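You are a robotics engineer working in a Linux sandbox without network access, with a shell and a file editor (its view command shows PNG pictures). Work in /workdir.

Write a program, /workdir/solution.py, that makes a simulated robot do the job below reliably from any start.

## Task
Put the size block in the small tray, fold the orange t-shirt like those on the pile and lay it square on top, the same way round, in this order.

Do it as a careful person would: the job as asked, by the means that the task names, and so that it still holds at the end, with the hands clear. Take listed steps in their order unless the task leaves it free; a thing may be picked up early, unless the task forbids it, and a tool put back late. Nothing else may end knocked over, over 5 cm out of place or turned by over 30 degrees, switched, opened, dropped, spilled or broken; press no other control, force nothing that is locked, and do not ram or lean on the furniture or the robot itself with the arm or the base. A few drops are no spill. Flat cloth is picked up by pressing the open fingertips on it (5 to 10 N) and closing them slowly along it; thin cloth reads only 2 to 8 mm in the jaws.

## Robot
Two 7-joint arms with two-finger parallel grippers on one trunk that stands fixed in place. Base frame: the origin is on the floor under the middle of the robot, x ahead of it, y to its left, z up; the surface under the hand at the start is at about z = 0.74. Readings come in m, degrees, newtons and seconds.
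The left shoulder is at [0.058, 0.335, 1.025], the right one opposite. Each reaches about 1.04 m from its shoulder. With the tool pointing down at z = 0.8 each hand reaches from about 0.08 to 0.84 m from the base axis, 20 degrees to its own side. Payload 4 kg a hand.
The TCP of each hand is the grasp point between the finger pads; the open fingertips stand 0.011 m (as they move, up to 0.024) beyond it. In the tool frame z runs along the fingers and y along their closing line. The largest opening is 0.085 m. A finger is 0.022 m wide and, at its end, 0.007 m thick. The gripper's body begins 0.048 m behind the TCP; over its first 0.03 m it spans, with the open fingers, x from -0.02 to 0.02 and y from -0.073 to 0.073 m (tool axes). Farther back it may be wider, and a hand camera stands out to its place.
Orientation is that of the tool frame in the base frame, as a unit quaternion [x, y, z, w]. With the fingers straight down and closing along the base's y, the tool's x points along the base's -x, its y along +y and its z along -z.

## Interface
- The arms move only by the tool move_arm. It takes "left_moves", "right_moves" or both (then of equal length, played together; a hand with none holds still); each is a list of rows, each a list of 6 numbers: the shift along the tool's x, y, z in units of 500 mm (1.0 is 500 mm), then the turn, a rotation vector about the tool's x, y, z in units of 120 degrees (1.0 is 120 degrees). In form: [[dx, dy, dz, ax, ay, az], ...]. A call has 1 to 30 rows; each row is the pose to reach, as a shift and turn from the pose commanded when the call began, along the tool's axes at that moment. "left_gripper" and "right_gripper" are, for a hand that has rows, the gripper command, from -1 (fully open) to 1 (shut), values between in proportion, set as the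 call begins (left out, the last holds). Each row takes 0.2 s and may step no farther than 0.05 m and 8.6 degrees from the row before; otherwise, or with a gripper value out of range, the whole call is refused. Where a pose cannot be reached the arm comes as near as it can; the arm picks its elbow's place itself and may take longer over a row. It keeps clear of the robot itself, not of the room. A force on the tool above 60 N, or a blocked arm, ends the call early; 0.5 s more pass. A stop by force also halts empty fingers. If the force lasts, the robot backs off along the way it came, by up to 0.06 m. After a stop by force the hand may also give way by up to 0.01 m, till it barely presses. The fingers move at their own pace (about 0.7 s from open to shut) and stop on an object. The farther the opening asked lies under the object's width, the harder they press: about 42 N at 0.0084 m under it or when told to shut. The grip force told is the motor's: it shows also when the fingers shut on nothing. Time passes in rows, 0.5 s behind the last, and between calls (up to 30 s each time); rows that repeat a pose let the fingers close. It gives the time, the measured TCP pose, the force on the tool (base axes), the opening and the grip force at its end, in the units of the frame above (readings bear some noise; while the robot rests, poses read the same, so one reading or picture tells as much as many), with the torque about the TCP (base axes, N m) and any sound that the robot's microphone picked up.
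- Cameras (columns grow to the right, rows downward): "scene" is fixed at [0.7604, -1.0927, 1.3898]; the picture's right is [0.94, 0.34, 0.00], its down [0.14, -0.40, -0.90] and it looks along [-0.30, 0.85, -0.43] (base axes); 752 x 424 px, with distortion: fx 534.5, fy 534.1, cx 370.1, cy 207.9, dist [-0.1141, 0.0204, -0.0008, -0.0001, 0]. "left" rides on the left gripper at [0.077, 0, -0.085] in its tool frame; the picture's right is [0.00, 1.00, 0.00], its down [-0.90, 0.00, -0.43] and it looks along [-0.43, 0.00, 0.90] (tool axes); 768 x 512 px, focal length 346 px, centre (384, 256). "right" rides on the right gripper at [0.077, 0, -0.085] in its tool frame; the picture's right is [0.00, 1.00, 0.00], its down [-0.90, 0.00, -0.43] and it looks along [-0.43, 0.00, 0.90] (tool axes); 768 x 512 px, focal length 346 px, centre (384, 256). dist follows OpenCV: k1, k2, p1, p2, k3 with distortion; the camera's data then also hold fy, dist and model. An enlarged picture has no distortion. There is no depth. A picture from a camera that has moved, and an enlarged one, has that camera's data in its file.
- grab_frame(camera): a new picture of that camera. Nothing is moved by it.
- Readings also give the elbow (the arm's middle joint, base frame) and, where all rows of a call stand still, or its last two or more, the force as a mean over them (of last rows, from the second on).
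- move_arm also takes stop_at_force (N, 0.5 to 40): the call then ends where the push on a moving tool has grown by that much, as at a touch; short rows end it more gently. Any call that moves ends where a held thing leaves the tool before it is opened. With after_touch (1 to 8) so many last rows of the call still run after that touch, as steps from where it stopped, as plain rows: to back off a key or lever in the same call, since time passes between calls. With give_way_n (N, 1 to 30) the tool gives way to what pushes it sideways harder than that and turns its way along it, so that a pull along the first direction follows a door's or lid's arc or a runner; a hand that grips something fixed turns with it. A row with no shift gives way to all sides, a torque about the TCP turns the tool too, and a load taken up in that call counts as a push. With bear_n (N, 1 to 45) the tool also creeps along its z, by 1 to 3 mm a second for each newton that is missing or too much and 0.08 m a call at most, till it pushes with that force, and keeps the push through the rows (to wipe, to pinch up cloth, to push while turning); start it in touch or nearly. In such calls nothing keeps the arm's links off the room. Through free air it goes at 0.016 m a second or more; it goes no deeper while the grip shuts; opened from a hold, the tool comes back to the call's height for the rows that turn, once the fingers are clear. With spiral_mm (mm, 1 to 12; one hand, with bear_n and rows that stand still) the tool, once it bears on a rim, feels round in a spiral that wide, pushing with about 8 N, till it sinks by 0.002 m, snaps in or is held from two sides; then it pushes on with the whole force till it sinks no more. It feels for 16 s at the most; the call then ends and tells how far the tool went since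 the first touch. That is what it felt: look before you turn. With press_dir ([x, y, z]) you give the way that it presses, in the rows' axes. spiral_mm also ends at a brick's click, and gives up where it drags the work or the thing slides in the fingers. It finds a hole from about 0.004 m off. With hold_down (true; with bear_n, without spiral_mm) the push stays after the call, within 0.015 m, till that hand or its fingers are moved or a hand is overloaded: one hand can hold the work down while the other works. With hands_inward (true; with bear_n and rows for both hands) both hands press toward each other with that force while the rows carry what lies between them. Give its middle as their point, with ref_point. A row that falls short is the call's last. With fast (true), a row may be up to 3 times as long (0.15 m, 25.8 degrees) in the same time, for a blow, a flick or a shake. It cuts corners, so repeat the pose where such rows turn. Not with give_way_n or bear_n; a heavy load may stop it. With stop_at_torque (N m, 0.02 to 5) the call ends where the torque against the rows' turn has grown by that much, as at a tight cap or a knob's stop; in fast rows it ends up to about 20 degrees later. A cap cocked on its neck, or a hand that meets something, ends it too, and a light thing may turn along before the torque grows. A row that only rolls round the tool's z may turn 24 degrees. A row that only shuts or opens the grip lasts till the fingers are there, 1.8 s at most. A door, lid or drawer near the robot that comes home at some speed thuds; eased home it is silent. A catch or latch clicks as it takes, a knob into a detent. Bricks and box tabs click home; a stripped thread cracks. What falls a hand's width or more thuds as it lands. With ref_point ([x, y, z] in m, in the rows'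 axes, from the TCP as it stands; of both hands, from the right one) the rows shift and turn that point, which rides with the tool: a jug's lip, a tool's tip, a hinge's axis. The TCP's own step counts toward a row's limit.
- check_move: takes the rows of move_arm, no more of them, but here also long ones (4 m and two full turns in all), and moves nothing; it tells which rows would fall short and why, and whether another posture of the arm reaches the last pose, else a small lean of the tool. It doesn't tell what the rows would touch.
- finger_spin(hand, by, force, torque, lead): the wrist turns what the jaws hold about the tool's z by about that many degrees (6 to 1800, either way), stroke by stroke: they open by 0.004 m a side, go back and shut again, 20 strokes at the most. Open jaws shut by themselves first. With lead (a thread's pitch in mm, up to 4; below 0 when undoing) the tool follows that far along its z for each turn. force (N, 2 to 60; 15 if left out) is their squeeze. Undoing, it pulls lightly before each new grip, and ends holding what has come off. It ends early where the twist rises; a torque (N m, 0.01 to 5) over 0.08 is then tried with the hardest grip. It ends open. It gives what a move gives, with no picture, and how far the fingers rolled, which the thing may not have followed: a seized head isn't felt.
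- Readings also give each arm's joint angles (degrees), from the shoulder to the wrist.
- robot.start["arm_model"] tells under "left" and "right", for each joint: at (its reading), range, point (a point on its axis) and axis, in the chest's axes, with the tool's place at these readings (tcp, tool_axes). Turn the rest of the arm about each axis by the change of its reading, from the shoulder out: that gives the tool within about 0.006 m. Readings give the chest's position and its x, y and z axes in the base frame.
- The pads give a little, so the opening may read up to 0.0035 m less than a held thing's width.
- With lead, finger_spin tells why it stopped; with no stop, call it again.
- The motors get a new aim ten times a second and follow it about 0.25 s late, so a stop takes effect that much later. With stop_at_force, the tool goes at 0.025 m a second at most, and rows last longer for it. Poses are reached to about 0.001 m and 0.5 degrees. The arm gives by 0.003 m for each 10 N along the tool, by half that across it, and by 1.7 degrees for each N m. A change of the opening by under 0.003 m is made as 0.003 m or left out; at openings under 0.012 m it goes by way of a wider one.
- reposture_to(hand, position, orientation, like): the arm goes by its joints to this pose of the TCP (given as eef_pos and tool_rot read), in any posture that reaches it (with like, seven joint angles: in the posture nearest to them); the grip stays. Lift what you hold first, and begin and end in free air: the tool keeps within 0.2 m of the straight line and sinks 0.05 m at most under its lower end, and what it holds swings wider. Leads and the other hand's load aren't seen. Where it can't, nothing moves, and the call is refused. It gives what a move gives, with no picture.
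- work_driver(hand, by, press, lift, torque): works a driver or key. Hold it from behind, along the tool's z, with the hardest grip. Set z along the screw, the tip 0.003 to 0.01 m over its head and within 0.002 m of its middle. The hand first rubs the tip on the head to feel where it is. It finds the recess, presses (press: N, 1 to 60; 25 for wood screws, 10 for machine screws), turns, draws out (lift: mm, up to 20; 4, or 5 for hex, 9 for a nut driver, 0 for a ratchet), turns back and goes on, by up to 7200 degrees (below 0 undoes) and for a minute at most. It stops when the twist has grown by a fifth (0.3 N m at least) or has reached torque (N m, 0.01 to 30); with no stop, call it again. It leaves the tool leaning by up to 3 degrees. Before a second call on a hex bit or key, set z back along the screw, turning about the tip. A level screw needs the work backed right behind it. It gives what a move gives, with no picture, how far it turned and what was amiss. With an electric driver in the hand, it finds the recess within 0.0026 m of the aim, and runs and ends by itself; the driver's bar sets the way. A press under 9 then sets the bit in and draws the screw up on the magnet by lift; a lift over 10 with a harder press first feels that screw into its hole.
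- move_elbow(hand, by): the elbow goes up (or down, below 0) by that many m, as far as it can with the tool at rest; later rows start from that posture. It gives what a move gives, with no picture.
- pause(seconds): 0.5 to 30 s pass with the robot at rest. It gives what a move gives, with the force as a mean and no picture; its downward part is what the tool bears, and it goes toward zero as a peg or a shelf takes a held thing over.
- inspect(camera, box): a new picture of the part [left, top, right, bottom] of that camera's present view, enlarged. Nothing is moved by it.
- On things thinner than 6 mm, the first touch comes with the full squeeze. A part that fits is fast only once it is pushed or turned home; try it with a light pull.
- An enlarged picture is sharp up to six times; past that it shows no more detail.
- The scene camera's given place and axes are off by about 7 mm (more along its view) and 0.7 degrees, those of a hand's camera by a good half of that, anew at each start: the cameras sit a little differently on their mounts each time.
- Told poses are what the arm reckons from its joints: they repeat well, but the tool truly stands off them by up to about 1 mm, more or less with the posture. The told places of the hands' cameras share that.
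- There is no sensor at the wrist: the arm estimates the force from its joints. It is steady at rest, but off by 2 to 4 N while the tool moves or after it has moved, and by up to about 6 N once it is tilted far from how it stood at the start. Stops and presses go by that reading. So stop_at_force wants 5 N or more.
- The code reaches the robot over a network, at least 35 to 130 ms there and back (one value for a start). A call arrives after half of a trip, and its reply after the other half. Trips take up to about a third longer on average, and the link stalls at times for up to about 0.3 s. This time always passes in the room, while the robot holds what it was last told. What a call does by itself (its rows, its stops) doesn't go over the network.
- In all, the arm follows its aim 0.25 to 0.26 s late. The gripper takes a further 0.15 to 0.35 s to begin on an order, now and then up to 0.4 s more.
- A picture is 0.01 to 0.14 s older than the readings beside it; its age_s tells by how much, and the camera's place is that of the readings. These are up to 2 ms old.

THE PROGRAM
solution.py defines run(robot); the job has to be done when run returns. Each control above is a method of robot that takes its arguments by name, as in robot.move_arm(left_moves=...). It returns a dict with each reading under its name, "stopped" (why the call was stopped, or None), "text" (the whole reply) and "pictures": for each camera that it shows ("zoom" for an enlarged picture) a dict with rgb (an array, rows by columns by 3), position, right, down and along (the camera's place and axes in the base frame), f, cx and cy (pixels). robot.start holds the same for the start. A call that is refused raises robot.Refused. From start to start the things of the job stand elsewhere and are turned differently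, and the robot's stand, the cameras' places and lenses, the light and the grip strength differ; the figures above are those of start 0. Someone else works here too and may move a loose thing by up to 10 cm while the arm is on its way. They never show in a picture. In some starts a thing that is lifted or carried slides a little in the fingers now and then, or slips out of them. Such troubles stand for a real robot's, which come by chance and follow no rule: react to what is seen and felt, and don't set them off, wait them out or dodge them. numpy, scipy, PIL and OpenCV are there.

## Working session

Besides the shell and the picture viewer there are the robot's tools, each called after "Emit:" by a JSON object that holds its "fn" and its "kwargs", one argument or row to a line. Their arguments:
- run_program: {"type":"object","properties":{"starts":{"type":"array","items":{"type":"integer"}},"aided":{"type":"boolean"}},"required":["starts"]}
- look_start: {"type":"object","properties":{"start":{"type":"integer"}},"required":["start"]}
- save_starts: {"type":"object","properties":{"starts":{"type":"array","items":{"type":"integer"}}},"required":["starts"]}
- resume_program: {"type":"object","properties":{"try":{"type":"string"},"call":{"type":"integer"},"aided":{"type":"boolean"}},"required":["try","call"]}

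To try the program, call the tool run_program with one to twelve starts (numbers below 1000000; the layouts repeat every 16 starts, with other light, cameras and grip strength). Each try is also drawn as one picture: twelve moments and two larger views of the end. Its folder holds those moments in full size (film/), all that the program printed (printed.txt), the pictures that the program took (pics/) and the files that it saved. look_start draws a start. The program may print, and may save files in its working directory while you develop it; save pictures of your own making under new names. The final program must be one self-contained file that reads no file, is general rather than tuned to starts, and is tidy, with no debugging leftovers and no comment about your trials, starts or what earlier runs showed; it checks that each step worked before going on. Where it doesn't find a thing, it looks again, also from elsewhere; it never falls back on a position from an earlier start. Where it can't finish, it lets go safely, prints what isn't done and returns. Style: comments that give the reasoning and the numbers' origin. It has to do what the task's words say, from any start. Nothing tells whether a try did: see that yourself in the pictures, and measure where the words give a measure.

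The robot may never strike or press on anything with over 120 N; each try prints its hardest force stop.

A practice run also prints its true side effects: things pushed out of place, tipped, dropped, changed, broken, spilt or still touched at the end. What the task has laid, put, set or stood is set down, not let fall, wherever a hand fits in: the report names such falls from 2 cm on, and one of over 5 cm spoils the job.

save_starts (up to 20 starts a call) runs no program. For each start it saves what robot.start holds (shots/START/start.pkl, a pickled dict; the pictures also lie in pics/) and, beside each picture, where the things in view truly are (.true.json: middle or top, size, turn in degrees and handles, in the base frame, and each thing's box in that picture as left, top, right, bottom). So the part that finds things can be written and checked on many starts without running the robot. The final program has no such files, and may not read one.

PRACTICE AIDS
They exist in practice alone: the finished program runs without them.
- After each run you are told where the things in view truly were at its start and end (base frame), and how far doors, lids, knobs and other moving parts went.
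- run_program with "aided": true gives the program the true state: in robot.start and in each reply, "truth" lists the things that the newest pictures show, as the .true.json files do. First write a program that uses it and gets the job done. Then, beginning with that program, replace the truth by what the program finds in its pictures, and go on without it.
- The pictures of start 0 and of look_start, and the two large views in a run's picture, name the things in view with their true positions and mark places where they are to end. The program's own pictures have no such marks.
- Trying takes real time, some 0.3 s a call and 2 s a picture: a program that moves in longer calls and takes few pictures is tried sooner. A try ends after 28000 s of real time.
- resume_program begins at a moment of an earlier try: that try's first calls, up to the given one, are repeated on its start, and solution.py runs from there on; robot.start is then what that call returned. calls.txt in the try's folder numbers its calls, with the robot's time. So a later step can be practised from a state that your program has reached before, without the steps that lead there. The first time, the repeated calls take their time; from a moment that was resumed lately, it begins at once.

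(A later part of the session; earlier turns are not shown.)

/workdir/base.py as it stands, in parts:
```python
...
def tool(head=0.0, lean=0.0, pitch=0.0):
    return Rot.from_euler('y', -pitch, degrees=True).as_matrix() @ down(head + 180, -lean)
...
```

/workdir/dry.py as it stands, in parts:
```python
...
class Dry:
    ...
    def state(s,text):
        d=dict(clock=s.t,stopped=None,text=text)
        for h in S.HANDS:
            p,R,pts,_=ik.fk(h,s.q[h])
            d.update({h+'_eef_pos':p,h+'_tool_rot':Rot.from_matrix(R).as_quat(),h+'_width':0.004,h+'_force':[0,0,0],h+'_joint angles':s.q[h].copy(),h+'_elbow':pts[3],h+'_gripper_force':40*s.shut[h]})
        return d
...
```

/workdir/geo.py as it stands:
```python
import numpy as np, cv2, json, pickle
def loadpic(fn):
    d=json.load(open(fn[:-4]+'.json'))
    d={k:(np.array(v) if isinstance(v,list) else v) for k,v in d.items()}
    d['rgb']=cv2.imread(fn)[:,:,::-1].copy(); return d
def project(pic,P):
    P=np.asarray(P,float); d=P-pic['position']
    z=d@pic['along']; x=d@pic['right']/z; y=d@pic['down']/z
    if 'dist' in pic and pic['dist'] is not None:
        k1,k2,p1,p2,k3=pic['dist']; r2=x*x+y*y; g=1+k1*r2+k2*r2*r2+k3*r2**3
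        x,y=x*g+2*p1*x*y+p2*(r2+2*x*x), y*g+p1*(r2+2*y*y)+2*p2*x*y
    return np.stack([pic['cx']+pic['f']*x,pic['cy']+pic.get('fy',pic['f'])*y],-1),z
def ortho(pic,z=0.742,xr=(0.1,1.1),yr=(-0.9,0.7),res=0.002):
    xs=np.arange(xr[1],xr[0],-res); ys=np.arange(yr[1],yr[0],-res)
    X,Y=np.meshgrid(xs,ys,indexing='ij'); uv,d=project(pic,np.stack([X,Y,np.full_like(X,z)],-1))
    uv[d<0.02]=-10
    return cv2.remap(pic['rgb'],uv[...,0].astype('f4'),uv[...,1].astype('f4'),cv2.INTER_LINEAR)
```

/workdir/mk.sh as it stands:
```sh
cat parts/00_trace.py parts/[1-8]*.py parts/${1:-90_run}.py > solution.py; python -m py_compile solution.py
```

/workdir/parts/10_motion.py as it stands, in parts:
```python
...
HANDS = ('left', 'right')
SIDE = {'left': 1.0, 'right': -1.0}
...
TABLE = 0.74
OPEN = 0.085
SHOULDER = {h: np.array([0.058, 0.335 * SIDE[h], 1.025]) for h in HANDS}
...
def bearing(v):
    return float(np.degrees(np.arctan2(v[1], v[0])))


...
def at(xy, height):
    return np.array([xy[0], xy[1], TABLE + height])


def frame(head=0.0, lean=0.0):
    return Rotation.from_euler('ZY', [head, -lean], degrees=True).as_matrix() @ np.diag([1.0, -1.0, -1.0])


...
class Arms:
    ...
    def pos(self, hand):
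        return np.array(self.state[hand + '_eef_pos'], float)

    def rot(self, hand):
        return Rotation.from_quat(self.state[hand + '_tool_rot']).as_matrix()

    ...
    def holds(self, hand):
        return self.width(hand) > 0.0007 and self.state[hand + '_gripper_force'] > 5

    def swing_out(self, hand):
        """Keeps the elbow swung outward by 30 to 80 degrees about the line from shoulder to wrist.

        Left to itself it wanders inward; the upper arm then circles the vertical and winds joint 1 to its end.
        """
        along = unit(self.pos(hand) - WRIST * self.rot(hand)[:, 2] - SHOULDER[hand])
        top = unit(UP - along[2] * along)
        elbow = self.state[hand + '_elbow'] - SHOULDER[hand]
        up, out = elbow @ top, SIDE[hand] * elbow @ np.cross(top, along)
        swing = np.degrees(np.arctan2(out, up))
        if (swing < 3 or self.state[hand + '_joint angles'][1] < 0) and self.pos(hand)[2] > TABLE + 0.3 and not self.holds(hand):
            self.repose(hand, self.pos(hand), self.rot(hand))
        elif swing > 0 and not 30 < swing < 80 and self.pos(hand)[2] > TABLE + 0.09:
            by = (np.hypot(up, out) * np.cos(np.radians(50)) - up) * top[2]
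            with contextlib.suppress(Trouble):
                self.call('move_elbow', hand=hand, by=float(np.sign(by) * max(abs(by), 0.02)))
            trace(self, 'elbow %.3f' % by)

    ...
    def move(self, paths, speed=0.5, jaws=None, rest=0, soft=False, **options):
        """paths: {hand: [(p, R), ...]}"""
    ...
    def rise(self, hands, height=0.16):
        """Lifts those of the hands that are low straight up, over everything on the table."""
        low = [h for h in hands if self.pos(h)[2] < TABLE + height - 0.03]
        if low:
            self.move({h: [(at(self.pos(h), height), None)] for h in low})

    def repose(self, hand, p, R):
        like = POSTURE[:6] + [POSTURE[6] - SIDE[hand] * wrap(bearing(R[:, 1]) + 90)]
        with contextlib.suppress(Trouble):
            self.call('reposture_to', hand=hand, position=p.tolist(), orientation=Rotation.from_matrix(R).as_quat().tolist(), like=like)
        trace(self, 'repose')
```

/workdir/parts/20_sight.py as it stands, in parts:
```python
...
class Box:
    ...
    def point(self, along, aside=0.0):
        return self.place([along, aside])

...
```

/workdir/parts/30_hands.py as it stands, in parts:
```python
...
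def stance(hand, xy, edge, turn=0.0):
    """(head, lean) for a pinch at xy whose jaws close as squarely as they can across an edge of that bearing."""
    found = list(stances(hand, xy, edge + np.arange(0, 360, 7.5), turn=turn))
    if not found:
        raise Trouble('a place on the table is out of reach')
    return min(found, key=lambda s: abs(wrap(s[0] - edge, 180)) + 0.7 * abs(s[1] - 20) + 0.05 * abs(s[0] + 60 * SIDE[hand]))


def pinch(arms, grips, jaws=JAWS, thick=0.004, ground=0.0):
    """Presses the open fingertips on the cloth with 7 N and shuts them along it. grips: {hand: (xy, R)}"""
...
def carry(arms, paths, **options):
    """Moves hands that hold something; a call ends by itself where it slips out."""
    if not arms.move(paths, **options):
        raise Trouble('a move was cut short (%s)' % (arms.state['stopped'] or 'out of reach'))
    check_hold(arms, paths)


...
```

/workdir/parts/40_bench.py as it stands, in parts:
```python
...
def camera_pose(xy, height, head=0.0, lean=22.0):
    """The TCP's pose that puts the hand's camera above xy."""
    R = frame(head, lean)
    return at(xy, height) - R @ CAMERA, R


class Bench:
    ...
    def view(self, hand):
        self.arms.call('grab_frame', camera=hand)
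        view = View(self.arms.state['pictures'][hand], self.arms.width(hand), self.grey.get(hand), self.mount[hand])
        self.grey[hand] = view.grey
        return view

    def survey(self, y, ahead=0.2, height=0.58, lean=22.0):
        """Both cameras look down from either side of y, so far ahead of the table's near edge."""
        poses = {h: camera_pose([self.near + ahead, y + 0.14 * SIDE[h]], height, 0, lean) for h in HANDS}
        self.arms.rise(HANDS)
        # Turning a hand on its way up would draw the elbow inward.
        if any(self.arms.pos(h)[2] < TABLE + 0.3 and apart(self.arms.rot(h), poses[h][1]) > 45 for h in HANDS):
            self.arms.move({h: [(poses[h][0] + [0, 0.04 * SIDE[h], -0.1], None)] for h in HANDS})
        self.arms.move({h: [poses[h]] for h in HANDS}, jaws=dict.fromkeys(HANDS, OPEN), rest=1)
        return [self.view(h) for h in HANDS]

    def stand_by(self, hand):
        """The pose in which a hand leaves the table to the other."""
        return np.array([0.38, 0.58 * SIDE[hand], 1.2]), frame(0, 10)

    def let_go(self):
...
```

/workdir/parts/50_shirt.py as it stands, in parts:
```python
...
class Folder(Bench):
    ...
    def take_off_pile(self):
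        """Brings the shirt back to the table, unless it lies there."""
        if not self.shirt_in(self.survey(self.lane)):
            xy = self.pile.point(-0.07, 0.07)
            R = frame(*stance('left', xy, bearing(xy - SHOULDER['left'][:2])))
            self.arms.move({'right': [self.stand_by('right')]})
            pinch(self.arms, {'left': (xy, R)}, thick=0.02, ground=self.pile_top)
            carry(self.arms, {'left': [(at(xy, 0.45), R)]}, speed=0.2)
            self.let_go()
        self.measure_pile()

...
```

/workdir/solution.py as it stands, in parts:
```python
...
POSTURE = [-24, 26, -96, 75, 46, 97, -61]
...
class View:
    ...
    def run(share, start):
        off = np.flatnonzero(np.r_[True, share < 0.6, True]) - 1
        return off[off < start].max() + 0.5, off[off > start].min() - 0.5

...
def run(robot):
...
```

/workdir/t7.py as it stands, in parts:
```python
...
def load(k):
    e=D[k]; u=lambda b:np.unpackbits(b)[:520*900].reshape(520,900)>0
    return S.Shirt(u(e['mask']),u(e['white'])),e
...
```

```bash
cd /workdir; python t6.py 13 fold v 2>&1 | cut -c1-260 | sed -n 1,60p
```

```text
     0.9 w   0 move 2 rows  |l 0.430 0.171 1.212 F0 w4.0 q-37,25,-107,80,44,96,-60 s44 |r 0.430 -0.109 1.212 F0 w4.0 q-18,24,-94,75,45,97,-65 s42
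side left tip [0.14  0.268] corner [0.481 0.174] {'left': (np.float64(0.0), 20), 'right': (np.float64(20.0), 35)} {'left': 0.0, 'right': np.float64(-40.0)}
     2.4 w   0 move 5 rows  |l 0.761 0.197 0.940 F0 w4.0 q-11,63,-72,57,72,76,-44 s64 |r 0.430 -0.109 1.212 F0 w4.0 q-18,24,-94,75,45,97,-65 s42
     4.1 w   0 move 6 rows  |l 0.761 0.197 0.850 F0 w4.0 q-12,69,-69,64,77,68,-50 s63 |r 0.450 0.287 0.850 F0 w4.0 q45,65,-54,69,89,68,-93 s49
     5.0 w   0 move 2 rows  |l 0.761 0.197 0.771 F0 w4.0 q-12,75,-65,67,82,62,-54 s62 |r 0.450 0.287 0.771 F0 w4.0 q46,71,-51,70,95,63,-100 s48
     6.5 w   0 hold None  |l 0.761 0.197 0.771 F0 w4.0 q-12,75,-65,67,82,62,-54 s62 |r 0.450 0.287 0.771 F0 w4.0 q46,71,-51,70,95,63,-100 s48
     7.2 w   0 hold 0.0  |l 0.761 0.197 0.771 F0 w4.0 q-12,75,-65,67,82,62,-54 s62 |r 0.450 0.287 0.771 F0 w4.0 q46,71,-51,70,95,63,-100 s48
     9.9 w   0 move 11 rows  |l 0.761 0.070 0.776 F0 w4.0 q3,77,-64,55,81,66,-57 s62 |r 0.450 -0.021 0.776 F0 w4.0 q14,59,-57,102,75,63,-124 s46
    10.6 w   0 hold 0.025  |l 0.761 0.070 0.776 F0 w4.0 q3,77,-64,55,81,66,-57 s62 |r 0.450 -0.021 0.776 F0 w4.0 q14,59,-57,102,75,63,-124 s46
    11.5 w   0 move 2 rows  |l 0.761 0.069 0.846 F0 w4.0 q4,72,-67,52,77,72,-54 s63 |r 0.450 -0.021 0.846 F0 w4.0 q11,52,-62,99,67,69,-117 s47
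    12.6 w   0 move 3 rows  |l 0.761 0.069 0.846 F0 w4.0 q4,72,-67,52,77,72,-54 s63 |r 0.450 -0.109 1.040 F0 w4.0 q-18,34,-88,100,54,77,-80 s46
    13.3 w   0 move 1 rows  |l 0.761 0.069 0.900 F0 w4.0 q5,68,-68,48,75,77,-50 s64 |r 0.450 -0.109 1.040 F0 w4.0 q-18,34,-88,100,54,77,-80 s46
    15.0 w   0 move 6 rows  |l 0.430 0.171 1.212 F0 w4.0 q-37,25,-107,80,45,96,-61 s45 |r 0.430 -0.109 1.212 F0 w4.0 q-18,25,-96,75,47,98,-66 s44
CREASE left 0.0008457690221682218
side right tip [ 0.14  -0.268] corner [ 0.481 -0.174] {'right': (np.float64(0.0), 20), 'left': (np.float64(-20.0), 35)} {'right': 0.0, 'left': np.float64(40.0)}
    16.5 w   1 move 5 rows  |l 0.430 0.171 1.212 F0 w4.0 q-37,25,-107,80,45,96,-61 s45 |r 0.761 -0.135 0.940 F0 w4.0 q-3,64,-71,52,73,78,-46 s64
    18.2 w   1 move 6 rows  |l 0.450 -0.225 0.850 F0 w4.0 q38,60,-54,83,91,64,-100 s46 |r 0.761 -0.135 0.850 F0 w4.0 q-5,70,-68,59,77,70,-52 s63
    19.1 w   1 move 2 rows  |l 0.450 -0.225 0.771 F0 w4.0 q40,67,-50,85,99,61,-108 s46 |r 0.761 -0.135 0.771 F0 w4.0 q-5,75,-64,62,82,63,-57 s62
    20.6 w   1 hold None  |l 0.450 -0.225 0.771 F0 w4.0 q40,67,-50,85,99,61,-108 s46 |r 0.761 -0.135 0.771 F0 w4.0 q-5,75,-64,62,82,63,-57 s62
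    21.3 w   1 hold 0.0  |l 0.450 -0.225 0.771 F0 w4.0 q40,67,-50,85,99,61,-108 s46 |r 0.761 -0.135 0.771 F0 w4.0 q-5,75,-64,62,82,63,-57 s62
    24.0 w   1 move 11 rows  |l 0.450 0.084 0.776 F0 w4.0 q6,55,-55,111,77,58,-125 s43 |r 0.761 -0.007 0.776 F0 w4.0 q12,79,-64,44,80,69,-56 s63
    24.7 w   1 hold 0.025  |l 0.450 0.084 0.776 F0 w4.0 q6,55,-55,111,77,58,-125 s43 |r 0.761 -0.007 0.776 F0 w4.0 q12,79,-64,44,80,69,-56 s63
    25.6 w   1 move 2 rows  |l 0.450 0.084 0.846 F0 w4.0 q3,48,-62,108,67,63,-116 s43 |r 0.761 -0.007 0.846 F0 w4.0 q13,74,-66,41,77,75,-52 s64
    26.7 w   1 move 3 rows  |l 0.450 0.171 1.040 F0 w4.0 q-34,31,-94,105,51,72,-72 s43 |r 0.761 -0.007 0.846 F0 w4.0 q13,74,-66,41,77,75,-52 s64
    27.4 w   1 move 1 rows  |l 0.450 0.171 1.040 F0 w4.0 q-34,31,-94,105,51,72,-72 s43 |r 0.761 -0.007 0.900 F0 w4.0 q14,71,-67,36,76,80,-48 s65
    29.1 w   1 move 6 rows  |l 0.430 0.171 1.212 F0 w4.0 q-38,24,-106,80,43,95,-59 s42 |r 0.430 -0.109 1.212 F0 w4.0 q-18,26,-97,75,48,99,-67 s45
CREASE right -0.0008457690221682218
    30.0 w   1 move 2 rows  |l 0.430 0.171 1.212 F0 w4.0 q-38,24,-106,80,43,95,-59 s42 |r 0.430 -0.109 1.212 F0 w4.0 q-18,26,-97,75,48,99,-67 s45
STRIP [0.544 0.032] 0.0 [0.482 0.206] out -0.000999999999999987 0.24 {'left': array([-0.228,  0.078]), 'right': array([-0.228, -0.078])} {'left': 25, 'right': 25}
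    31.5 w   1 move 5 rows  |l 0.316 0.118 0.850 F0 w4.0 q-32,74,-101,135,78,62,-16 s86 |r 0.316 -0.054 0.850 F0 w4.0 q-20,72,-97,131,82,60,-24 s82
    31.5 w   1 elbow 0.167  |l 0.317 0.119 0.850 F0 w4.0 q-32,45,-75,135,59,26,6 s47 |r 0.316 -0.054 0.850 F0 w4.0 q-20,72,-97,131,82,60,-24 s82
    32.5 w   1 elbow 0.147  |l 0.317 0.119 0.850 F0 w4.0 q-32,45,-75,135,59,26,6 s47 |r 0.317 -0.054 0.851 F0 w4.0 q-19,48,-75,131,68,29,-11 s49
    34.4 w   1 move 2 rows  |l 0.316 0.118 0.775 F0 w4.0 q-18,48,-50,139,106,12,-33 s36 |r 0.316 -0.054 0.775 F0 w4.0 q-9,53,-57,134,102,21,-38 s43
    35.9 w   1 hold None  |l 0.316 0.118 0.775 F0 w4.0 q-18,48,-50,139,106,12,-33 s36 |r 0.316 -0.054 0.775 F0 w4.0 q-9,53,-57,134,102,21,-38 s43
    36.6 w   1 hold 0.0  |l 0.316 0.118 0.775 F0 w4.0 q-18,48,-50,139,106,12,-33 s36 |r 0.316 -0.054 0.775 F0 w4.0 q-9,53,-57,134,102,21,-38 s43
    40.1 w   1 move 15 rows  |l 0.784 0.119 0.787 F0 w4.0 q8,64,4,54,145,-49,-73 s-2 |r 0.784 -0.054 0.787 F0 w4.0 q-6,82,-74,48,61,57,58 s73
    40.8 w   1 hold 0.025  |l 0.784 0.119 0.787 F0 w4.0 q8,64,4,54,145,-49,-73 s-2 |r 0.784 -0.054 0.787 F0 w4.0 q-6,82,-74,48,61,57,58 s73
    41.7 w   1 move 2 rows  |l 0.784 0.119 0.857 F0 w4.0 q9,59,5,51,146,-56,-78 s-3 |r 0.784 -0.054 0.857 F0 w4.0 q-6,77,-76,46,59,63,58 s73
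    42.4 w   1 move 1 rows  |l 0.784 0.119 0.900 F0 w4.0 q9,57,6,48,147,-61,-81 s-4 |r 0.784 -0.054 0.900 F0 w4.0 q-5,74,-77,42,57,67,59 s74
    44.3 w   1 move 7 rows  |l 0.411 0.013 1.202 F0 w4.0 q97,50,127,74,125,-104,-174 s-96 |r 0.455 -0.392 1.137 F0 w4.0 q-82,20,-96,90,24,76,-14 s31 (row 5 short by 0.027 q [  97.   50.  127.   74.  125. -104. -174.]
    49.3 w   1 repose  |l 0.411 0.013 1.202 F0 w4.0 q5,25,-82,71,50,96,-72 s40 |r 0.455 -0.392 1.137 F0 w4.0 q-82,20,-96,90,24,76,-14 s31
    50.8 w   1 move 5 rows  |l 0.530 0.171 1.212 F0 w4.0 q-21,30,-88,66,50,96,-51 s50 |r 0.530 -0.109 1.212 F0 w4.0 q-3,25,-65,61,41,92,-49 s36
    52.3 w   2 move 5 rows  |l 0.577 0.120 0.850 F0 w4.0 q-36,93,-100,90,66,64,41 s101 |r 0.577 -0.047 0.850 F0 w4.0 q-6,66,-73,75,58,72,28 s64
    52.3 w   2 elbow 0.209  |l 0.579 0.122 0.850 F0 w4.0 q-30,62,-55,90,3,40,86 s47 |r 0.577 -0.047 0.850 F0 w4.0 q-6,66,-73,75,58,72,28 s64
    54.2 w   2 move 2 rows  |l 0.577 0.120 0.779 F0 w4.0 q-29,70,-52,90,5,34,89 s49 |r 0.577 -0.047 0.779 F0 w4.0 q-6,72,-69,78,63,65,26 s64
    55.7 w   2 hold None  |l 0.577 0.120 0.779 F0 w4.0 q-29,70,-52,90,5,34,89 s49 |r 0.577 -0.047 0.779 F0 w4.0 q-6,72,-69,78,63,65,26 s64
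    56.4 w   2 hold 0.0  |l 0.577 0.120 0.779 F0 w4.0 q-29,70,-52,90,5,34,89 s49 |r 0.577 -0.047 0.779 F0 w4.0 q-6,72,-69,78,63,65,26 s64
    58.7 w   2 move 9 rows  |l 0.703 0.120 1.084 F0 w4.0 q-23,52,-59,56,2,64,83 s48 |r 0.702 -0.047 1.089 F0 w4.0 q8,56,-73,31,60,93,51 s67
    64.0 w   2 move 24 rows  |l 0.649 -0.287 1.084 F0 w4.0 q30,55,-35,35,12,50,43 s33 |r 0.674 -0.453 1.089 F0 w4.0 q-40,57,-88,44,54,97,89 s77
    66.9 w   2 move 12 rows  |l 0.445 -0.319 0.839 F0 w4.0 q34,58,-32,81,6,7,32 s28 |r 0.471 -0.485 0.845 F0 w4.0 q-66,68,-84,97,59,78,72 s71
    67.6 w   2 hold 0.04  |l 0.445 -0.319 0.839 F0 w4.0 q34,58,-32,81,6,7,32 s28 |r 0.471 -0.485 0.845 F0 w4.0 q-66,68,-84,97,59,78,72 s71
    67.6 w   2 elbow -0.056  |l 0.446 -0.319 0.840 F0 w4.0 q24,67,-56,81,78,20,-25 s51 |r 0.471 -0.485 0.845 F0 w4.0 q-66,68,-84,97,59,78,72 s71
    69.5 w   2 move 2 rows  |l 0.445 -0.319 0.909 F0 w4.0 q22,64,-64,79,71,29,-17 s56 |r 0.471 -0.485 0.915 F0 w4.0 q-67,62,-89,92,53,85,75 s71
    70.2 w   2 move 1 rows  |l 0.445 -0.319 0.950 F0 w4.0 q21,62,-68,77,67,34,-14 s58 |r 0.471 -0.484 0.950 F0 w4.0 q-67,60,-91,89,50,89,76 s72
    72.7 w   2 move 10 rows  |l 0.380 0.580 1.200 F0 w4.0 q-88,41,-112,69,46,110,-4 s76 |r 0.471 -0.484 0.950 F0 w4.0 q-67,60,-91,89,50,89,76 s72
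    74.2 w   2 move 5 rows  |l 0.380 0.580 1.200 F0 w4.0 q-88,41,-112,69,46,110,-4 s76 |r 0.457 -0.408 0.900 F0 w4.0 q-68,31,-69,124,49,32,-23 s33
    75.5 w   2 move 4 rows  |l 0.380 0.580 1.200 F0 w4.0 q-88,41,-112,69,46,110,-4 s76 |r 0.457 -0.408 0.826 F0 w4.0 q-51,34,-44,130,70,16,-42 s24
    76.2 w   2 move 1 rows  |l 0.380 0.580 1.200 F0 w4.0 q-88,41,-112,69,46,110,-4 s76 |r 0.457 -0.408 0.860 F0 w4.0 q-60,33,-57,127,58,24,-31 s29
    76.2 w   2 elbow -0.066  |l 0.380 0.580 1.200 F0 w4.0 q-88,41,-112,69,46,110,-4 s76 |r 0.458 -0.408 0.860 F0 w4.0 q-68,47,-77,127,75,42,-47 s50
    78.7 w   2 move 5 rows  |l 0.380 0.580 1.200 F0 w4.0 q-88,41,-112,69,46,110,-4 s76 |r 0.507 -0.400 0.826 F0 w4.0 q-58,53,-70,121,82,42,-51 s50
```

```bash
cd /workdir; for s in 104 106; do echo == $s; awk '/^STRIP/{f=1} f{print; n++} n>16{exit}' runs/025_start$s/log.txt | cut -c1-230; done; python -c "
import pickle;d=pickle.load(open('shots/0/start.pkl','rb'));print([j['range'] for j in d['arm_model']['left']['joints']] if 'joints' in d['arm_model']['left'] else d['arm_model']['left'])" | cut -c1-600
```

```text
== 104
STRIP [ 0.246 -0.003] 4.124709874427765 [0.454 0.22 ] out 0.017791218943566
   403.6 w1836 move 5 rows  |l 0.283 0.088 0.849 F1.8 w50.4 q-24,69,-98,139,83,58,-31 s81 |r 0.290 -0.095 0.850 F0.8 w50.4 q-25,74,-102,138,81,63,-25 s87
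   405.5 w1839 elbow 0.139  |l 0.283 0.088 0.849 F1.4 w50.4 q-24,46,-77,139,75,27,-20 s49 |r 0.290 -0.095 0.850 F-0.4 w50.4 q-25,74,-102,138,81,63,-25 s87
   407.7 w1841 elbow 0.172  |l 0.283 0.088 0.849 F1.7 w50.4 q-24,46,-77,139,75,27,-20 s49 |r 0.291 -0.095 0.850 F0.8 w50.4 q-27,46,-77,137,68,27,-8 s50
   409.2 w1851 move 2 rows  |l 0.282 0.086 0.774 F2.0 w50.4 q-15,58,-65,141,106,30,-44 s52 |r 0.291 -0.096 0.775 F1.0 w50.4 q-17,55,-61,141,108,24,-40 s47
   410.8 w1876 hold None  |l 0.282 0.087 0.769 F1.4 w50.4 q-15,59,-65,141,108,31,-46 s52 |r 0.291 -0.096 0.769 F1.8 w50.4 q-17,57,-61,141,110,26,-42 s48
   413.1 w1923 hold 0.0  |l 0.282 0.087 0.768 F7.2 w2.0 q-15,60,-65,141,109,32,-46 s53 |r 0.291 -0.096 0.770 F7.0 w3.6 q-17,57,-61,141,110,26,-42 s49
half 0.08310446994435064 {'left': np.float64(-0.22294546294578485), 'right': np.float64(-0.21877122965958645)} 0.22619514158885995
   roll 0
   417.3 w1987 move 13 rows  |l 0.721 0.097 0.784 F0.7 w2.0 q-10,83,-79,48,57,72,56 s78 |r 0.721 -0.084 0.783 F0.5 w3.6 q-8,82,-74,45,52,72,61 s73
   418.7 w2010 hold 0.025  |l 0.721 0.097 0.784 F1.7 w24.8 q-10,83,-79,48,57,72,56 s78 |r 0.721 -0.084 0.783 F-0.2 w24.8 q-8,82,-74,45,52,72,61 s73
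   419.7 w2025 move 2 rows  |l 0.720 0.097 0.854 F1.2 w24.8 q-10,78,-80,45,53,77,56 s77 |r 0.721 -0.083 0.854 F0.5 w24.8 q-7,77,-75,42,48,77,60 s72
   420.5 w2031 move 1 rows  |l 0.720 0.097 0.900 F1.0 w24.8 q-8,75,-82,42,53,82,56 s78 |r 0.721 -0.084 0.899 F-0.7 w24.8 q-5,74,-75,38,47,82,61 s73
   423.4 w2034 move 5 rows  |l 0.311 0.190 1.112 F2.2 w24.8 q-62,46,-126,106,26,80,23 s75 |r 0.311 -0.173 1.114 F0.5 w24.8 q-62,41,-122,105,22,77,30 s66
   426.5 w2038 move 6 rows  |l 0.309 0.148 1.212 F-0.5 w85.2 q-102,12,-158,90,23,89,-54 s4 |r 0.308 -0.131 1.212 F0.6 w85.2 q-103,10,-160,88,22,88,-55 s1
TOP bundle 0.782
BUNDLE [0.36  0.004] 2.5110526388384926 [0.199 0.238] out 0.004300521881219779
== 106
STRIP [ 0.256 -0.005] -0.5907376137112124 [0.448 0.19 ] out 0.01421240778566324
   347.9 w1650 move 5 rows  |l 0.309 0.091 0.850 F-0.2 w50.0 q-27,73,-98,134,78,60,-15 s83 |r 0.299 -0.060 0.850 F2.7 w50.3 q-20,66,-94,135,84,55,-35 s76
   349.8 w1653 elbow 0.155  |l 0.310 0.091 0.850 F0.0 w50.0 q-27,48,-76,133,63,29,2 s51 |r 0.299 -0.060 0.850 F2.6 w50.3 q-20,66,-94,135,84,55,-35 s76
   351.2 w1663 move 2 rows  |l 0.308 0.092 0.775 F-1.1 w50.0 q-14,49,-51,136,96,12,-23 s38 |r 0.299 -0.061 0.775 F2.2 w50.3 q-16,76,-82,139,104,55,-42 s76
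   352.8 w1686 hold None  |l 0.309 0.092 0.766 F6.5 w50.3 q-14,53,-53,137,104,16,-30 s41 |r 0.299 -0.061 0.770 F3.2 w50.3 q-16,77,-82,139,105,55,-43 s76
   354.9 w1740 hold 0.0  |l 0.309 0.092 0.770 F7.0 w3.6 q-14,52,-53,137,102,15,-28 s40 |r 0.299 -0.061 0.771 F7.1 w2.1 q-16,77,-82,139,105,55,-43 s76
half 0.06814974334899136 {'left': np.float64(-0.220515708330292), 'right': np.float64(-0.21875501292452057)} 0.22386376537484468
   roll 0
   359.5 w1838 move 15 rows  |l 0.740 0.062 0.783 F0.8 w3.6 q-1,83,-71,32,48,76,68 s72 |r 0.727 -0.096 0.789 F3.1 w2.1 q-11,88,-92,49,71,76,49 s91
   361.1 w1872 hold 0.025  |l 0.740 0.061 0.784 F1.1 w25.3 q-1,83,-71,32,48,77,68 s71 |r 0.727 -0.095 0.789 F3.2 w24.9 q-11,88,-92,49,71,76,49 s91
   362.1 w1889 move 2 rows  |l 0.740 0.062 0.854 F-0.1 w25.3 q-1,78,-72,31,46,80,67 s71 |r 0.727 -0.095 0.859 F1.7 w24.9 q-10,82,-94,46,69,82,48 s92
   364.4 w1894 elbow 0.095  |l 0.740 0.062 0.854 F0.3 w25.3 q-1,78,-72,31,46,80,67 s71 |r 0.727 -0.095 0.859 F0.9 w24.9 q-6,69,-54,46,28,68,61 s51
   365.1 w1895 move 1 rows  |l 0.740 0.062 0.899 F-1.8 w25.3 q-1,74,-74,31,47,82,65 s72 |r 0.727 -0.096 0.900 F1.7 w24.9 q-6,66,-55,43,27,73,61 s51
   368.0 w1898 move 5 rows  |l 0.307 0.191 1.113 F-0.1 w25.6 q-69,41,-125,107,21,76,36 s66 |r 0.309 -0.170 1.113 F1.9 w24.9 q-85,25,-121,107,3,70,49 s36
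   370.6 w1901 move 6 rows  |l 0.308 0.150 1.213 F-0.2 w85.1 q-111,12,-164,90,20,88,-52 s1 |r 0.307 -0.130 1.213 F1.2 w84.7 q-121,10,-174,89,18,87,-52 s-4
TOP bundle 0.791
BUNDLE [ 0.354 -0.004] 1.5842756363139188 [0.183 0.19 ] out 0.00450448551613522
{'at': [-16.86, 20.19, -58.51, 80.32, 17.12, 88.77, 139.62], 'range': [[-175.0, 175.0], [-126.0, 126.0], [-175.0, 175.0], [2.0, 145.0], [-175.0, 175.0], [-117.0, 117.0], [-175.0, 175.0]], 'point': [[0.06, 0.33, -0.1284], [0.0584, 0.3351, 0.0], [0.1261, 0.3623, 0.1975], [0.1916, 0.3787, 0.3968], [0.3465, 0.239, 0.3945], [0.4271, 0.1703, 0.3924], [0.4271, 0.17, 0.225]], 'axis': [[0.0, 0.0, -1.0], [-0.29, 0.957, 0.0], [0.3302, 0.1001, 0.9386], [0.6145, 0.732, -0.2943], [0.7618, -0.6476, -0.0199], [0.6477, 0.7619, 0.0], [0.0012, -0.001, -1.0]], 'slides': [False, False, False, False, False, False, 
```

```bash
cd /workdir; python - <<'EOF'
p='parts/10_motion.py'; s=open(p).read()
s=s.replace("""        if (swing < 3 or self.state[hand + '_joint angles'][1] < 0) and self.pos(hand)[2] > TABLE + 0.3 and not self.holds(hand):
            self.repose(hand, self.pos(hand), self.rot(hand))
        elif swing > 0 and not 30 < swing < 80 and self.pos(hand)[2] > TABLE + 0.09:
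""","""        height = self.pos(hand)[2] - TABLE
        if (swing < 3 or self.state[hand + '_joint angles'][1] < 0) and height > 0.3:
            self.repose(hand, self.pos(hand), self.rot(hand))
        # Just above the table it may stay lower: raising it would bring the forearm into line with the tool.
        elif swing > 0 and not 30 < swing < (80 if height > 0.13 else 95) and height > 0.09:
""")
open(p,'w').write(s)
p='parts/40_bench.py'; s=open(p).read()
s=s.replace("""    def survey(self, y, ahead=0.2, height=0.58, lean=22.0):
        \"\"\"Both cameras look down from either side of y, so far ahead of the table's near edge.\"\"\"
        poses = {h: camera_pose([self.near + ahead, y + 0.14 * SIDE[h]], height, 0, lean) for h in HANDS}
        self.arms.rise(HANDS)
""","""    def overhead(self, poses):
        \"\"\"Takes both hands up to those poses, with the fingers opened out of the cameras' sight.\"\"\"
        self.arms.rise(HANDS)
""")
s=s.replace("""        self.arms.move({h: [poses[h]] for h in HANDS}, jaws=dict.fromkeys(HANDS, OPEN), rest=1)
        return [self.view(h) for h in HANDS]
""","""        self.arms.move({h: [poses[h]] for h in HANDS}, jaws=dict.fromkeys(HANDS, OPEN), rest=1)

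    def survey(self, y, ahead=0.2):
        \"\"\"Both cameras look down from either side of y, so far ahead of the table's near edge.\"\"\"
        self.overhead({h: camera_pose([self.near + ahead, y + 0.14 * SIDE[h]], 0.58) for h in HANDS})
        return [self.view(h) for h in HANDS]
""")
s=s.replace("""        self.arms.rise(HANDS)
        self.arms.move({'right': [camera_pose(xy, height, 0, 16)], 'left': [camera_pose([0.45, max(xy[1] + 0.35, 0)], 0.58)]},
                       jaws=dict.fromkeys(HANDS, OPEN), rest=1)
""","""        self.overhead({'right': camera_pose(xy, height, 0, 16), 'left': camera_pose([0.5, max(xy[1] + 0.35, 0.12)], 0.58)})
""")
open(p,'w').write(s)
p='parts/50_shirt.py'; s=open(p).read()
s=s.replace("""            xy = self.pile.point(-0.07, 0.07)
            R = frame(*stance('left', xy, bearing(xy - SHOULDER['left'][:2])))
            self.arms.move({'right': [self.stand_by('right')]})
            pinch(self.arms, {'left': (xy, R)}, thick=0.02, ground=self.pile_top)
            carry(self.arms, {'left': [(at(xy, 0.45), R)]}, speed=0.2)
""","""            xy = self.pile.point(0.0, 0.07)
            R = frame(*stance('right', xy, bearing(xy - SHOULDER['right'][:2])))
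            self.arms.move({'left': [self.stand_by('left')]})
            pinch(self.arms, {'right': (xy, R)}, thick=0.02, ground=self.pile_top)
            carry(self.arms, {'right': [(at(xy, 0.5), R)]}, speed=0.2)
""")
open(p,'w').write(s)
EOF
sh mk.sh; (for g in 0,1,2,3,4,5,6,7 8,9,10,11,12,13,14,15; do timeout 550 python t6.py $g fold,off > /tmp/t6_$g.txt 2>&1 & done; wait); cat /tmp/t6_0,1,2,3,4* /tmp/t6_8,9,10,11,12*
```

```text
0 fold t 100 gap 0.045@35 sw [63, 40]  []
0 off t 21 gap 0.154@0 sw [23, 53]  []
1 fold t 101 gap 0.037@21 sw [57, 43]  []
1 off t 21 gap 0.154@0 sw [24, 54]  []
2 fold t 93 gap 0.045@41 sw [54, 33]  []
2 off t 21 gap 0.154@0 sw [7, 42]  []
3 fold t 98 gap 0.045@43 sw [39, 6]  []
3 off t 22 gap 0.154@21 sw [-7, 60]  []
4 fold t 95 gap 0.045@32 sw [62, 37]  []
4 off t 21 gap 0.154@0 sw [-4, 48]  []
5 fold t 97 gap 0.045@32 sw [51, 21]  []
5 off t 22 gap 0.154@0 sw [-45, 59]  []
6 fold t 91 gap 0.045@40 sw [66, 39]  []
6 off t 21 gap 0.154@0 sw [2, 50]  []
7 fold t 97 gap 0.020@21 sw [56, 33]  []
7 off t 22 gap 0.154@0 sw [39, 58]  []
8 fold t 97 gap 0.045@40 sw [40, -14]  []
8 off t 21 gap 0.154@0 sw [-3, 42]  []
9 fold t 98 gap 0.045@41 sw [43, 11]  []
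9 off t 22 gap 0.154@0 sw [-16, 59]  []
10 fold t 96 gap 0.045@40 sw [41, 21]  []
10 off t 22 gap 0.154@0 sw [-3, 46]  []
11 fold t 97 gap 0.039@7 sw [54, 49]  []
11 off t 21 gap 0.154@0 sw [26, 54]  []
12 fold t 101 gap 0.020@7 sw [56, 52]  []
12 off t 21 gap 0.154@0 sw [36, 58]  []
13 fold t 88 gap 0.045@41 sw [52, 21]  []
13 off t 21 gap 0.154@21 sw [-4, 44]  []
14 fold t 95 gap 0.015@7 sw [43, 39]  []
14 off t 22 gap 0.154@0 sw [34, 56]  []
15 fold t 91 gap 0.045@41 sw [34, 17]  []
15 off t 22 gap 0.154@0 sw [-22, 54]  []
```

```bash
cd /workdir; ls runs/025_start106/pics/*.png | xargs -n1 basename | tr '\n' ' '; echo; grep -vE '^   ' runs/025_start106/log.txt | cut -c1-200
```

```text
000_left.png 000_right.png 000_scene.png 008_left.png 009_right.png 011_left.png 012_right.png 014_left.png 015_right.png 018_left.png 019_right.png 025_right.png 035_right.png 045_left.png 046_right.png 050_left.png 051_right.png 053_right.png 057_left.png 058_right.png 061_left.png 063_right.png 066_left.png 067_right.png 071_left.png 072_right.png 076_left.png 077_right.png 081_left.png 082_right.png 087_left.png 088_right.png 090_right.png 095_left.png 096_right.png 098_left.png 099_right.png 103_left.png 104_left.png 119_left.png 120_right.png 123_left.png 124_right.png 138_right.png 157_left.png 158_right.png 169_zoom.png 178_left.png 179_right.png 190_zoom.png 198_left.png 199_right.png 215_left.png 216_right.png 229_left.png 230_right.png 237_zoom.png 245_left.png 246_right.png 258_zoom.png 261_zoom.png 266_right.png 270_right.png 272_right.png 274_right.png 278_right.png 294_right.png 296_right.png 299_right.png 
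variant 10 [(15, 15), (20, 5), (30, 0), (30, 0)] False 0.75 True
table [ 0.247 -0.737] [0.871 0.455]
tray [0.475 0.22 ] 26.92135291519648 [0.056 0.046] block [ 0.571 -0.42 ] 85.23673869167098 [0.026 0.021] 0.06999999999999999
  close look [ 0.571 -0.42 ] (array([ 0.574, -0.421]), 83.77993867377029, array([0.027, 0.021]))
  close look [0.475 0.22 ] (array([0.479, 0.224]), 27.06363170008732, array([0.056, 0.046]))
tray [0.475 0.219] 26.764768186442925 [0.056 0.046] block [0.475 0.22 ] 116.8495865204087 [0.025 0.02 ] 0.015
pile [ 0.598 -0.426] 164.62695541780283 [0.114 0.103] 1089 [ 0.557 -0.408] 0.05930000000000003
mount [ 0.073 -1.095  0.076] [ 0.148 -0.028  0.139] [0.474 0.218 0.751] [1.274 6.541 0.744 0.264 0.423 0.642 0.729]
mount [-0.556  5.908  0.931] [0.011 0.047 0.11 ] [ 0.551 -0.408  0.795] [0.253 0.675 0.372 0.712 0.457 0.506 0.321]
pile [ 0.592 -0.425] 164.13098681630265 [0.114 0.103] 1089 [ 0.552 -0.408] 0.05930000000000003
lane 0.010173391858645298 room now -0.148393 then 0.025 [0.47 0.38]
tray [0.472 0.219] 26.753314116778085 goal [0.47 0.38] 0.0
  close look [0.472 0.219] (array([0.472, 0.219]), 26.66093536136539, array([0.054, 0.045]))
  tray grip 0.01 -63.33906463863461 (np.float64(0.0), np.float64(-0.05246690450564947)) 10 -26.66093536136539
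tray [0.469 0.376] 0.3769242368313482 goal [0.47 0.38] 0.0
SHIRT area 0.030 front False wing 0.0101 amiss 0.1044 sleeves 0.000 0.000 pose [ 0.281 -0.394] 69.6 truth [[0.473, -0.104, 0.775], [0.464, -0.081, 0.741], [0.509, -0.021, 0.741], [0.521, -0.179, 0.751
tip [ 0.542 -0.182] 0
TRAIL [ 0.393 -0.13 ] [[0.475, 0.03, 0.778], [0.393, -0.132, 0.747], [0.453, 0.016, 0.741], [0.461, 0.351, 0.884]]
  taut 0.4751518178435183 0.5606007269923636 [0.1, -2.6, 0.6] [1.9, 4.8, 1.8]
SHIRT area 0.103 front True wing 0.0036 amiss 0.0539 sleeves 0.265 0.224 pose [0.532 0.193] -134.2 truth [[0.536, -0.033, 0.749], [0.336, -0.266, 0.747], [0.618, -0.091, 0.741], [0.323, 0.296, 0.75]]
shoulders {'left': array([0.401, 0.254]), 'right': array([0.598, 0.032])} 131.53263246866413 90 {'left': (np.float64(-15.467367531335867), 15), 'right': (np.float64(98.53263246866413), 20)} [(48.0, 15
SHIRT area 0.152 front False wing 0.0054 amiss 0.0049 sleeves 0.260 0.205 pose [ 0.272 -0.007] 1.2 truth [[0.733, 0.14, 0.75], [0.72, -0.197, 0.745], [0.413, -0.188, 0.741], [0.414, 0.25, 0.75]]
shoulders {'left': array([0.337, 0.156]), 'right': array([ 0.346, -0.167])} 91.66404532551445 90 {'left': (np.float64(-121.33595467448555), 20), 'right': (np.float64(124.66404532551445), 20)} [(-18.0,
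SHIRT area 0.162 front False wing 0.0060 amiss 0.0013 sleeves 0.223 0.223 pose [0.267 0.021] -3.8 truth [[0.757, 0.149, 0.75], [0.739, -0.188, 0.742], [0.392, -0.188, 0.741], [0.427, 0.211, 0.741]]
side left tip [0.123 0.219] corner [0.476 0.158] {'left': (np.float64(-3.77221490254675), 20), 'right': (np.float64(16.22778509745325), 35)} {'left': 0.0, 'right': -40.0}
side right tip [ 0.125 -0.211] corner [ 0.492 -0.158] {'right': (np.float64(-3.77221490254675), 20), 'left': (np.float64(-23.77221490254675), 35)} {'right': 0.0, 'left': 40.0}
TOP strip 0.781
STRIP [ 0.256 -0.005] -0.5907376137112124 [0.448 0.19 ] out 0.01421240778566324
half 0.06814974334899136 {'left': np.float64(-0.220515708330292), 'right': np.float64(-0.21875501292452057)} 0.22386376537484468
TOP bundle 0.791
BUNDLE [ 0.354 -0.004] 1.5842756363139188 [0.183 0.19 ] out 0.00450448551613522
END 1044 [ 0.021 -0.006] [-0.008 -0.014] [0.003 0.01 ] {'name': 'orange t-shirt', 'centre': [0.585, -0.424, 0.816], 'corners': [[0.456, -0.479, 0.831], [0.636, -0.562, 0.808], [0.726, -0.347, 0.811], 
END 1020 [ 0.02  -0.006] [-0.009 -0.016] [0.004 0.011] {'name': 'orange t-shirt', 'centre': [0.585, -0.424, 0.814], 'corners': [[0.455, -0.479, 0.831], [0.635, -0.565, 0.805], [0.726, -0.345, 0.811], 
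```

```bash
cd /workdir; cat > smoke.py <<'EOF'
"""runs the whole program on the dry robot with recorded pictures, to catch Python errors: smoke.py run_dir n,n,n"""
import sys,glob
from dry import *
from solution import *
from geo import loadpic
np.set_printoptions(precision=3,suppress=True)
d=sys.argv[1]; seq=[int(x) for x in sys.argv[2].split(',')]
S.log=lambda *a: None if str(a[0]).startswith('   ') else print(*a)
class R(Dry):
    def grab_frame(s,camera):
        n=seq.pop(0) if len(seq)>1 else seq[0]
        f=glob.glob(f'{d}/pics/{n:03d}_*.png')[0]
        if camera not in f: print('!! wanted',camera,f)
        st=s.state(''); st['pictures']={camera:loadpic(f)}; st[camera+'_width']=0.085; return st
    def state(s,text):
        st=Dry.state(s,text)
        for h in HANDS: st[h+'_width']=0.04
        return st
D=R({h:POSTURE for h in HANDS}); D.shorts=[]
for a in sys.argv[3:]: exec(a)
S.run(D); print('left over',seq,D.shorts)
EOF
timeout 500 python smoke.py runs/025_start106 8,9,11,12,14,15,18,19,25,35,45,46,50,51,53,53,57,58,61,63,66,67,71,72,76,77,81,82,87,88,90,90,95,96,98,99,103,104,119,120,123,124,138,157,158,178,179,198,199,215,216,229,230,229,230,103,104,95,96,95,96,95,96,229,230,90,90,245,246,272 2>&1 | cut -c1-220
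```

```text
table [ 0.247 -0.737] [0.871 0.455]
tray [0.475 0.22 ] 26.92135291519648 [0.056 0.046] block [ 0.571 -0.42 ] 85.23673869167098 [0.026 0.021] 0.06999999999999999
  close look [ 0.571 -0.42 ] (array([ 0.574, -0.421]), 83.77993867377029, array([0.027, 0.021]))
  close look [0.475 0.22 ] (array([0.479, 0.224]), 27.06363170008732, array([0.056, 0.046]))
tray [0.475 0.219] 26.764768186442925 [0.056 0.046] block [0.475 0.22 ] 116.8495865204087 [0.025 0.02 ] 0.015
pile [ 0.598 -0.425] 164.4352011563521 [0.115 0.104] 1102 [ 0.557 -0.408] 0.056321001228606185
felt 0.056321001228606185 0.06600473426569334
!! wanted left runs/025_start106/pics/053_right.png
!! wanted right runs/025_start106/pics/057_left.png
!! wanted left runs/025_start106/pics/058_right.png
!! wanted right runs/025_start106/pics/061_left.png
!! wanted left runs/025_start106/pics/063_right.png
!! wanted right runs/025_start106/pics/066_left.png
!! wanted left runs/025_start106/pics/067_right.png
!! wanted right runs/025_start106/pics/071_left.png
!! wanted left runs/025_start106/pics/072_right.png
!! wanted right runs/025_start106/pics/076_left.png
!! wanted left runs/025_start106/pics/077_right.png
!! wanted right runs/025_start106/pics/081_left.png
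!! wanted left runs/025_start106/pics/082_right.png
!! wanted right runs/025_start106/pics/087_left.png
pile [ 0.591 -0.424] 167.95973591702563 [0.113 0.095] 918 [ 0.552 -0.411] 0.06600473426569334
!! wanted left runs/025_start106/pics/090_right.png
lane -0.0032836220742530897 room now -0.13486084 then 0.025 [0.47 0.36]
tray [0.475 0.219] 26.908880557260897 goal [0.47 0.36] 0.0
  close look [0.475 0.219] (array([0.472, 0.219]), 26.66093536136539, array([0.054, 0.045]))
  tray grip 0.01 -63.33906463863461 (np.float64(0.0), np.float64(-0.05246690450564947)) 10 -26.66093536136539
tray [0.471 0.377] -178.62641750578916 goal [0.47 0.36] 0.0
SHIRT area 0.030 front 0 wing 0.0100 amiss 0.1034 pose [ 0.178 -0.088] -10.5 truth None
tip [ 0.546 -0.18 ] 0
TRAIL [ 0.399 -0.131] None
  taut 0.4627802054028898 0.5187975012754357 [0, 0, 0] [0, 0, 0]
SHIRT area 0.103 front 593 wing 0.0037 amiss 0.0541 pose [0.535 0.193] -134.2 truth None
shoulders {'left': array([0.405, 0.254]), 'right': array([0.6  , 0.034])} 131.5053675933282 90 {'left': (np.float64(-15.494632406671826), 15), 'right': (np.float64(98.50536759332817), 20)} [43. 83.]
SHIRT area 0.153 front 0 wing 0.0056 amiss 0.0049 pose [0.274 0.003] -0.1 truth None
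shoulders {'left': array([0.341, 0.164]), 'right': array([ 0.347, -0.158])} 91.08408166644637 90 {'left': (np.float64(-121.91591833355363), 20), 'right': (np.float64(124.08408166644637), 20)} [-23.  17.]
SHIRT area 0.162 front 0 wing 0.0059 amiss 0.0009 pose [0.271 0.023] -4.1 truth None
side left tip [0.086 0.201] corner [0.475 0.158] {'left': (np.float64(-4.108559407460007), 20), 'right': (np.float64(15.891440592539993), 35)} {'left': 0.0, 'right': np.float64(-40.0)}
CREASE left 0.015525956617520986
side right tip [ 0.104 -0.204] corner [ 0.49  -0.154] {'right': (np.float64(-4.108559407460007), 20), 'left': (np.float64(-24.108559407460007), 35)} {'right': 0.0, 'left': np.float64(40.0)}
CREASE right 0.01352843654227337
tray [0.472 0.375] 0.03578424150587379 goal [0.475 0.219] 27.06830862244423
  close look [0.472 0.375] (array([0.472, 0.219]), 26.66093536136539, array([0.054, 0.045]))
  close look [0.472 0.219] (array([0.472, 0.219]), 26.7859143459694, array([0.054, 0.045]))
  tray grip 0.01 -63.2140856540306 (np.float64(0.0), np.float64(-0.0524391662015027)) 10 0.2823942764748324
!! wanted left runs/025_start106/pics/096_right.png
!! wanted right runs/025_start106/pics/095_left.png
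tray [0.475 0.219] 26.910931427196534 goal [0.475 0.219] 27.06830862244423
!! wanted left runs/025_start106/pics/096_right.png
!! wanted right runs/025_start106/pics/095_left.png
!! wanted left runs/025_start106/pics/096_right.png
!! wanted right runs/025_start106/pics/229_left.png
!! wanted left runs/025_start106/pics/230_right.png
!! wanted left runs/025_start106/pics/090_right.png
!! wanted right runs/025_start106/pics/245_left.png
!! wanted left runs/025_start106/pics/246_right.png
!! wanted left runs/025_start106/pics/272_right.png
!! wanted left runs/025_start106/pics/272_right.png
trouble the block was not found
!! wanted left runs/025_start106/pics/272_right.png
!! wanted left runs/025_start106/pics/272_right.png
!! wanted left runs/025_start106/pics/272_right.png
!! wanted left runs/025_start106/pics/272_right.png
!! wanted left runs/025_start106/pics/272_right.png
!! wanted left runs/025_start106/pics/272_right.png
trouble the tray was not found
!! wanted left runs/025_start106/pics/272_right.png
!! wanted left runs/025_start106/pics/272_right.png
!! wanted left runs/025_start106/pics/272_right.png
!! wanted left runs/025_start106/pics/272_right.png
!! wanted left runs/025_start106/pics/272_right.png
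!! wanted left runs/025_start106/pics/272_right.png
trouble the tray was not found
!! wanted left runs/025_start106/pics/272_right.png
!! wanted left runs/025_start106/pics/272_right.png
!! wanted left runs/025_start106/pics/272_right.png
!! wanted left runs/025_start106/pics/272_right.png
!! wanted left runs/025_start106/pics/272_right.png
!! wanted left runs/025_start106/pics/272_right.png
trouble the tray was not found
!! wanted left runs/025_start106/pics/272_right.png
!! wanted left runs/025_start106/pics/272_right.png
!! wanted left runs/025_start106/pics/272_right.png
!! wanted left runs/025_start106/pics/272_right.png
!! wanted left runs/025_start106/pics/272_right.png
!! wanted left runs/025_start106/pics/272_right.png
trouble the tray was not found
trouble the block is not in the tray
!! wanted left runs/025_start106/pics/272_right.png
!! wanted left runs/025_start106/pics/272_right.png
!! wanted left runs/025_start106/pics/272_right.png
!! wanted left runs/025_start106/pics/272_right.png
!! wanted left runs/025_start106/pics/272_right.png
!! wanted left runs/025_start106/pics/272_right.png
trouble the tray was not found
!! wanted left runs/025_start106/pics/272_right.png
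!! wanted left runs/025_start106/pics/272_right.png
!! wanted left runs/025_start106/pics/272_right.png
!! wanted left runs/025_start106/pics/272_right.png
!! wanted left runs/025_start106/pics/272_right.png
!! wanted left runs/025_start106/pics/272_right.png
trouble the tray was not found
!! wanted left runs/025_start106/pics/272_right.png
!! wanted left runs/025_start106/pics/272_right.png
!! wanted left runs/025_start106/pics/272_right.png
!! wanted left runs/025_start106/pics/272_right.png
!! wanted left runs/025_start106/pics/272_right.png
!! wanted left runs/025_start106/pics/272_right.png
trouble the tray was not found
Stopped: the tray was not found.
Not done: the shirt is not folded neatly onto the pile.
left over [272] []
```

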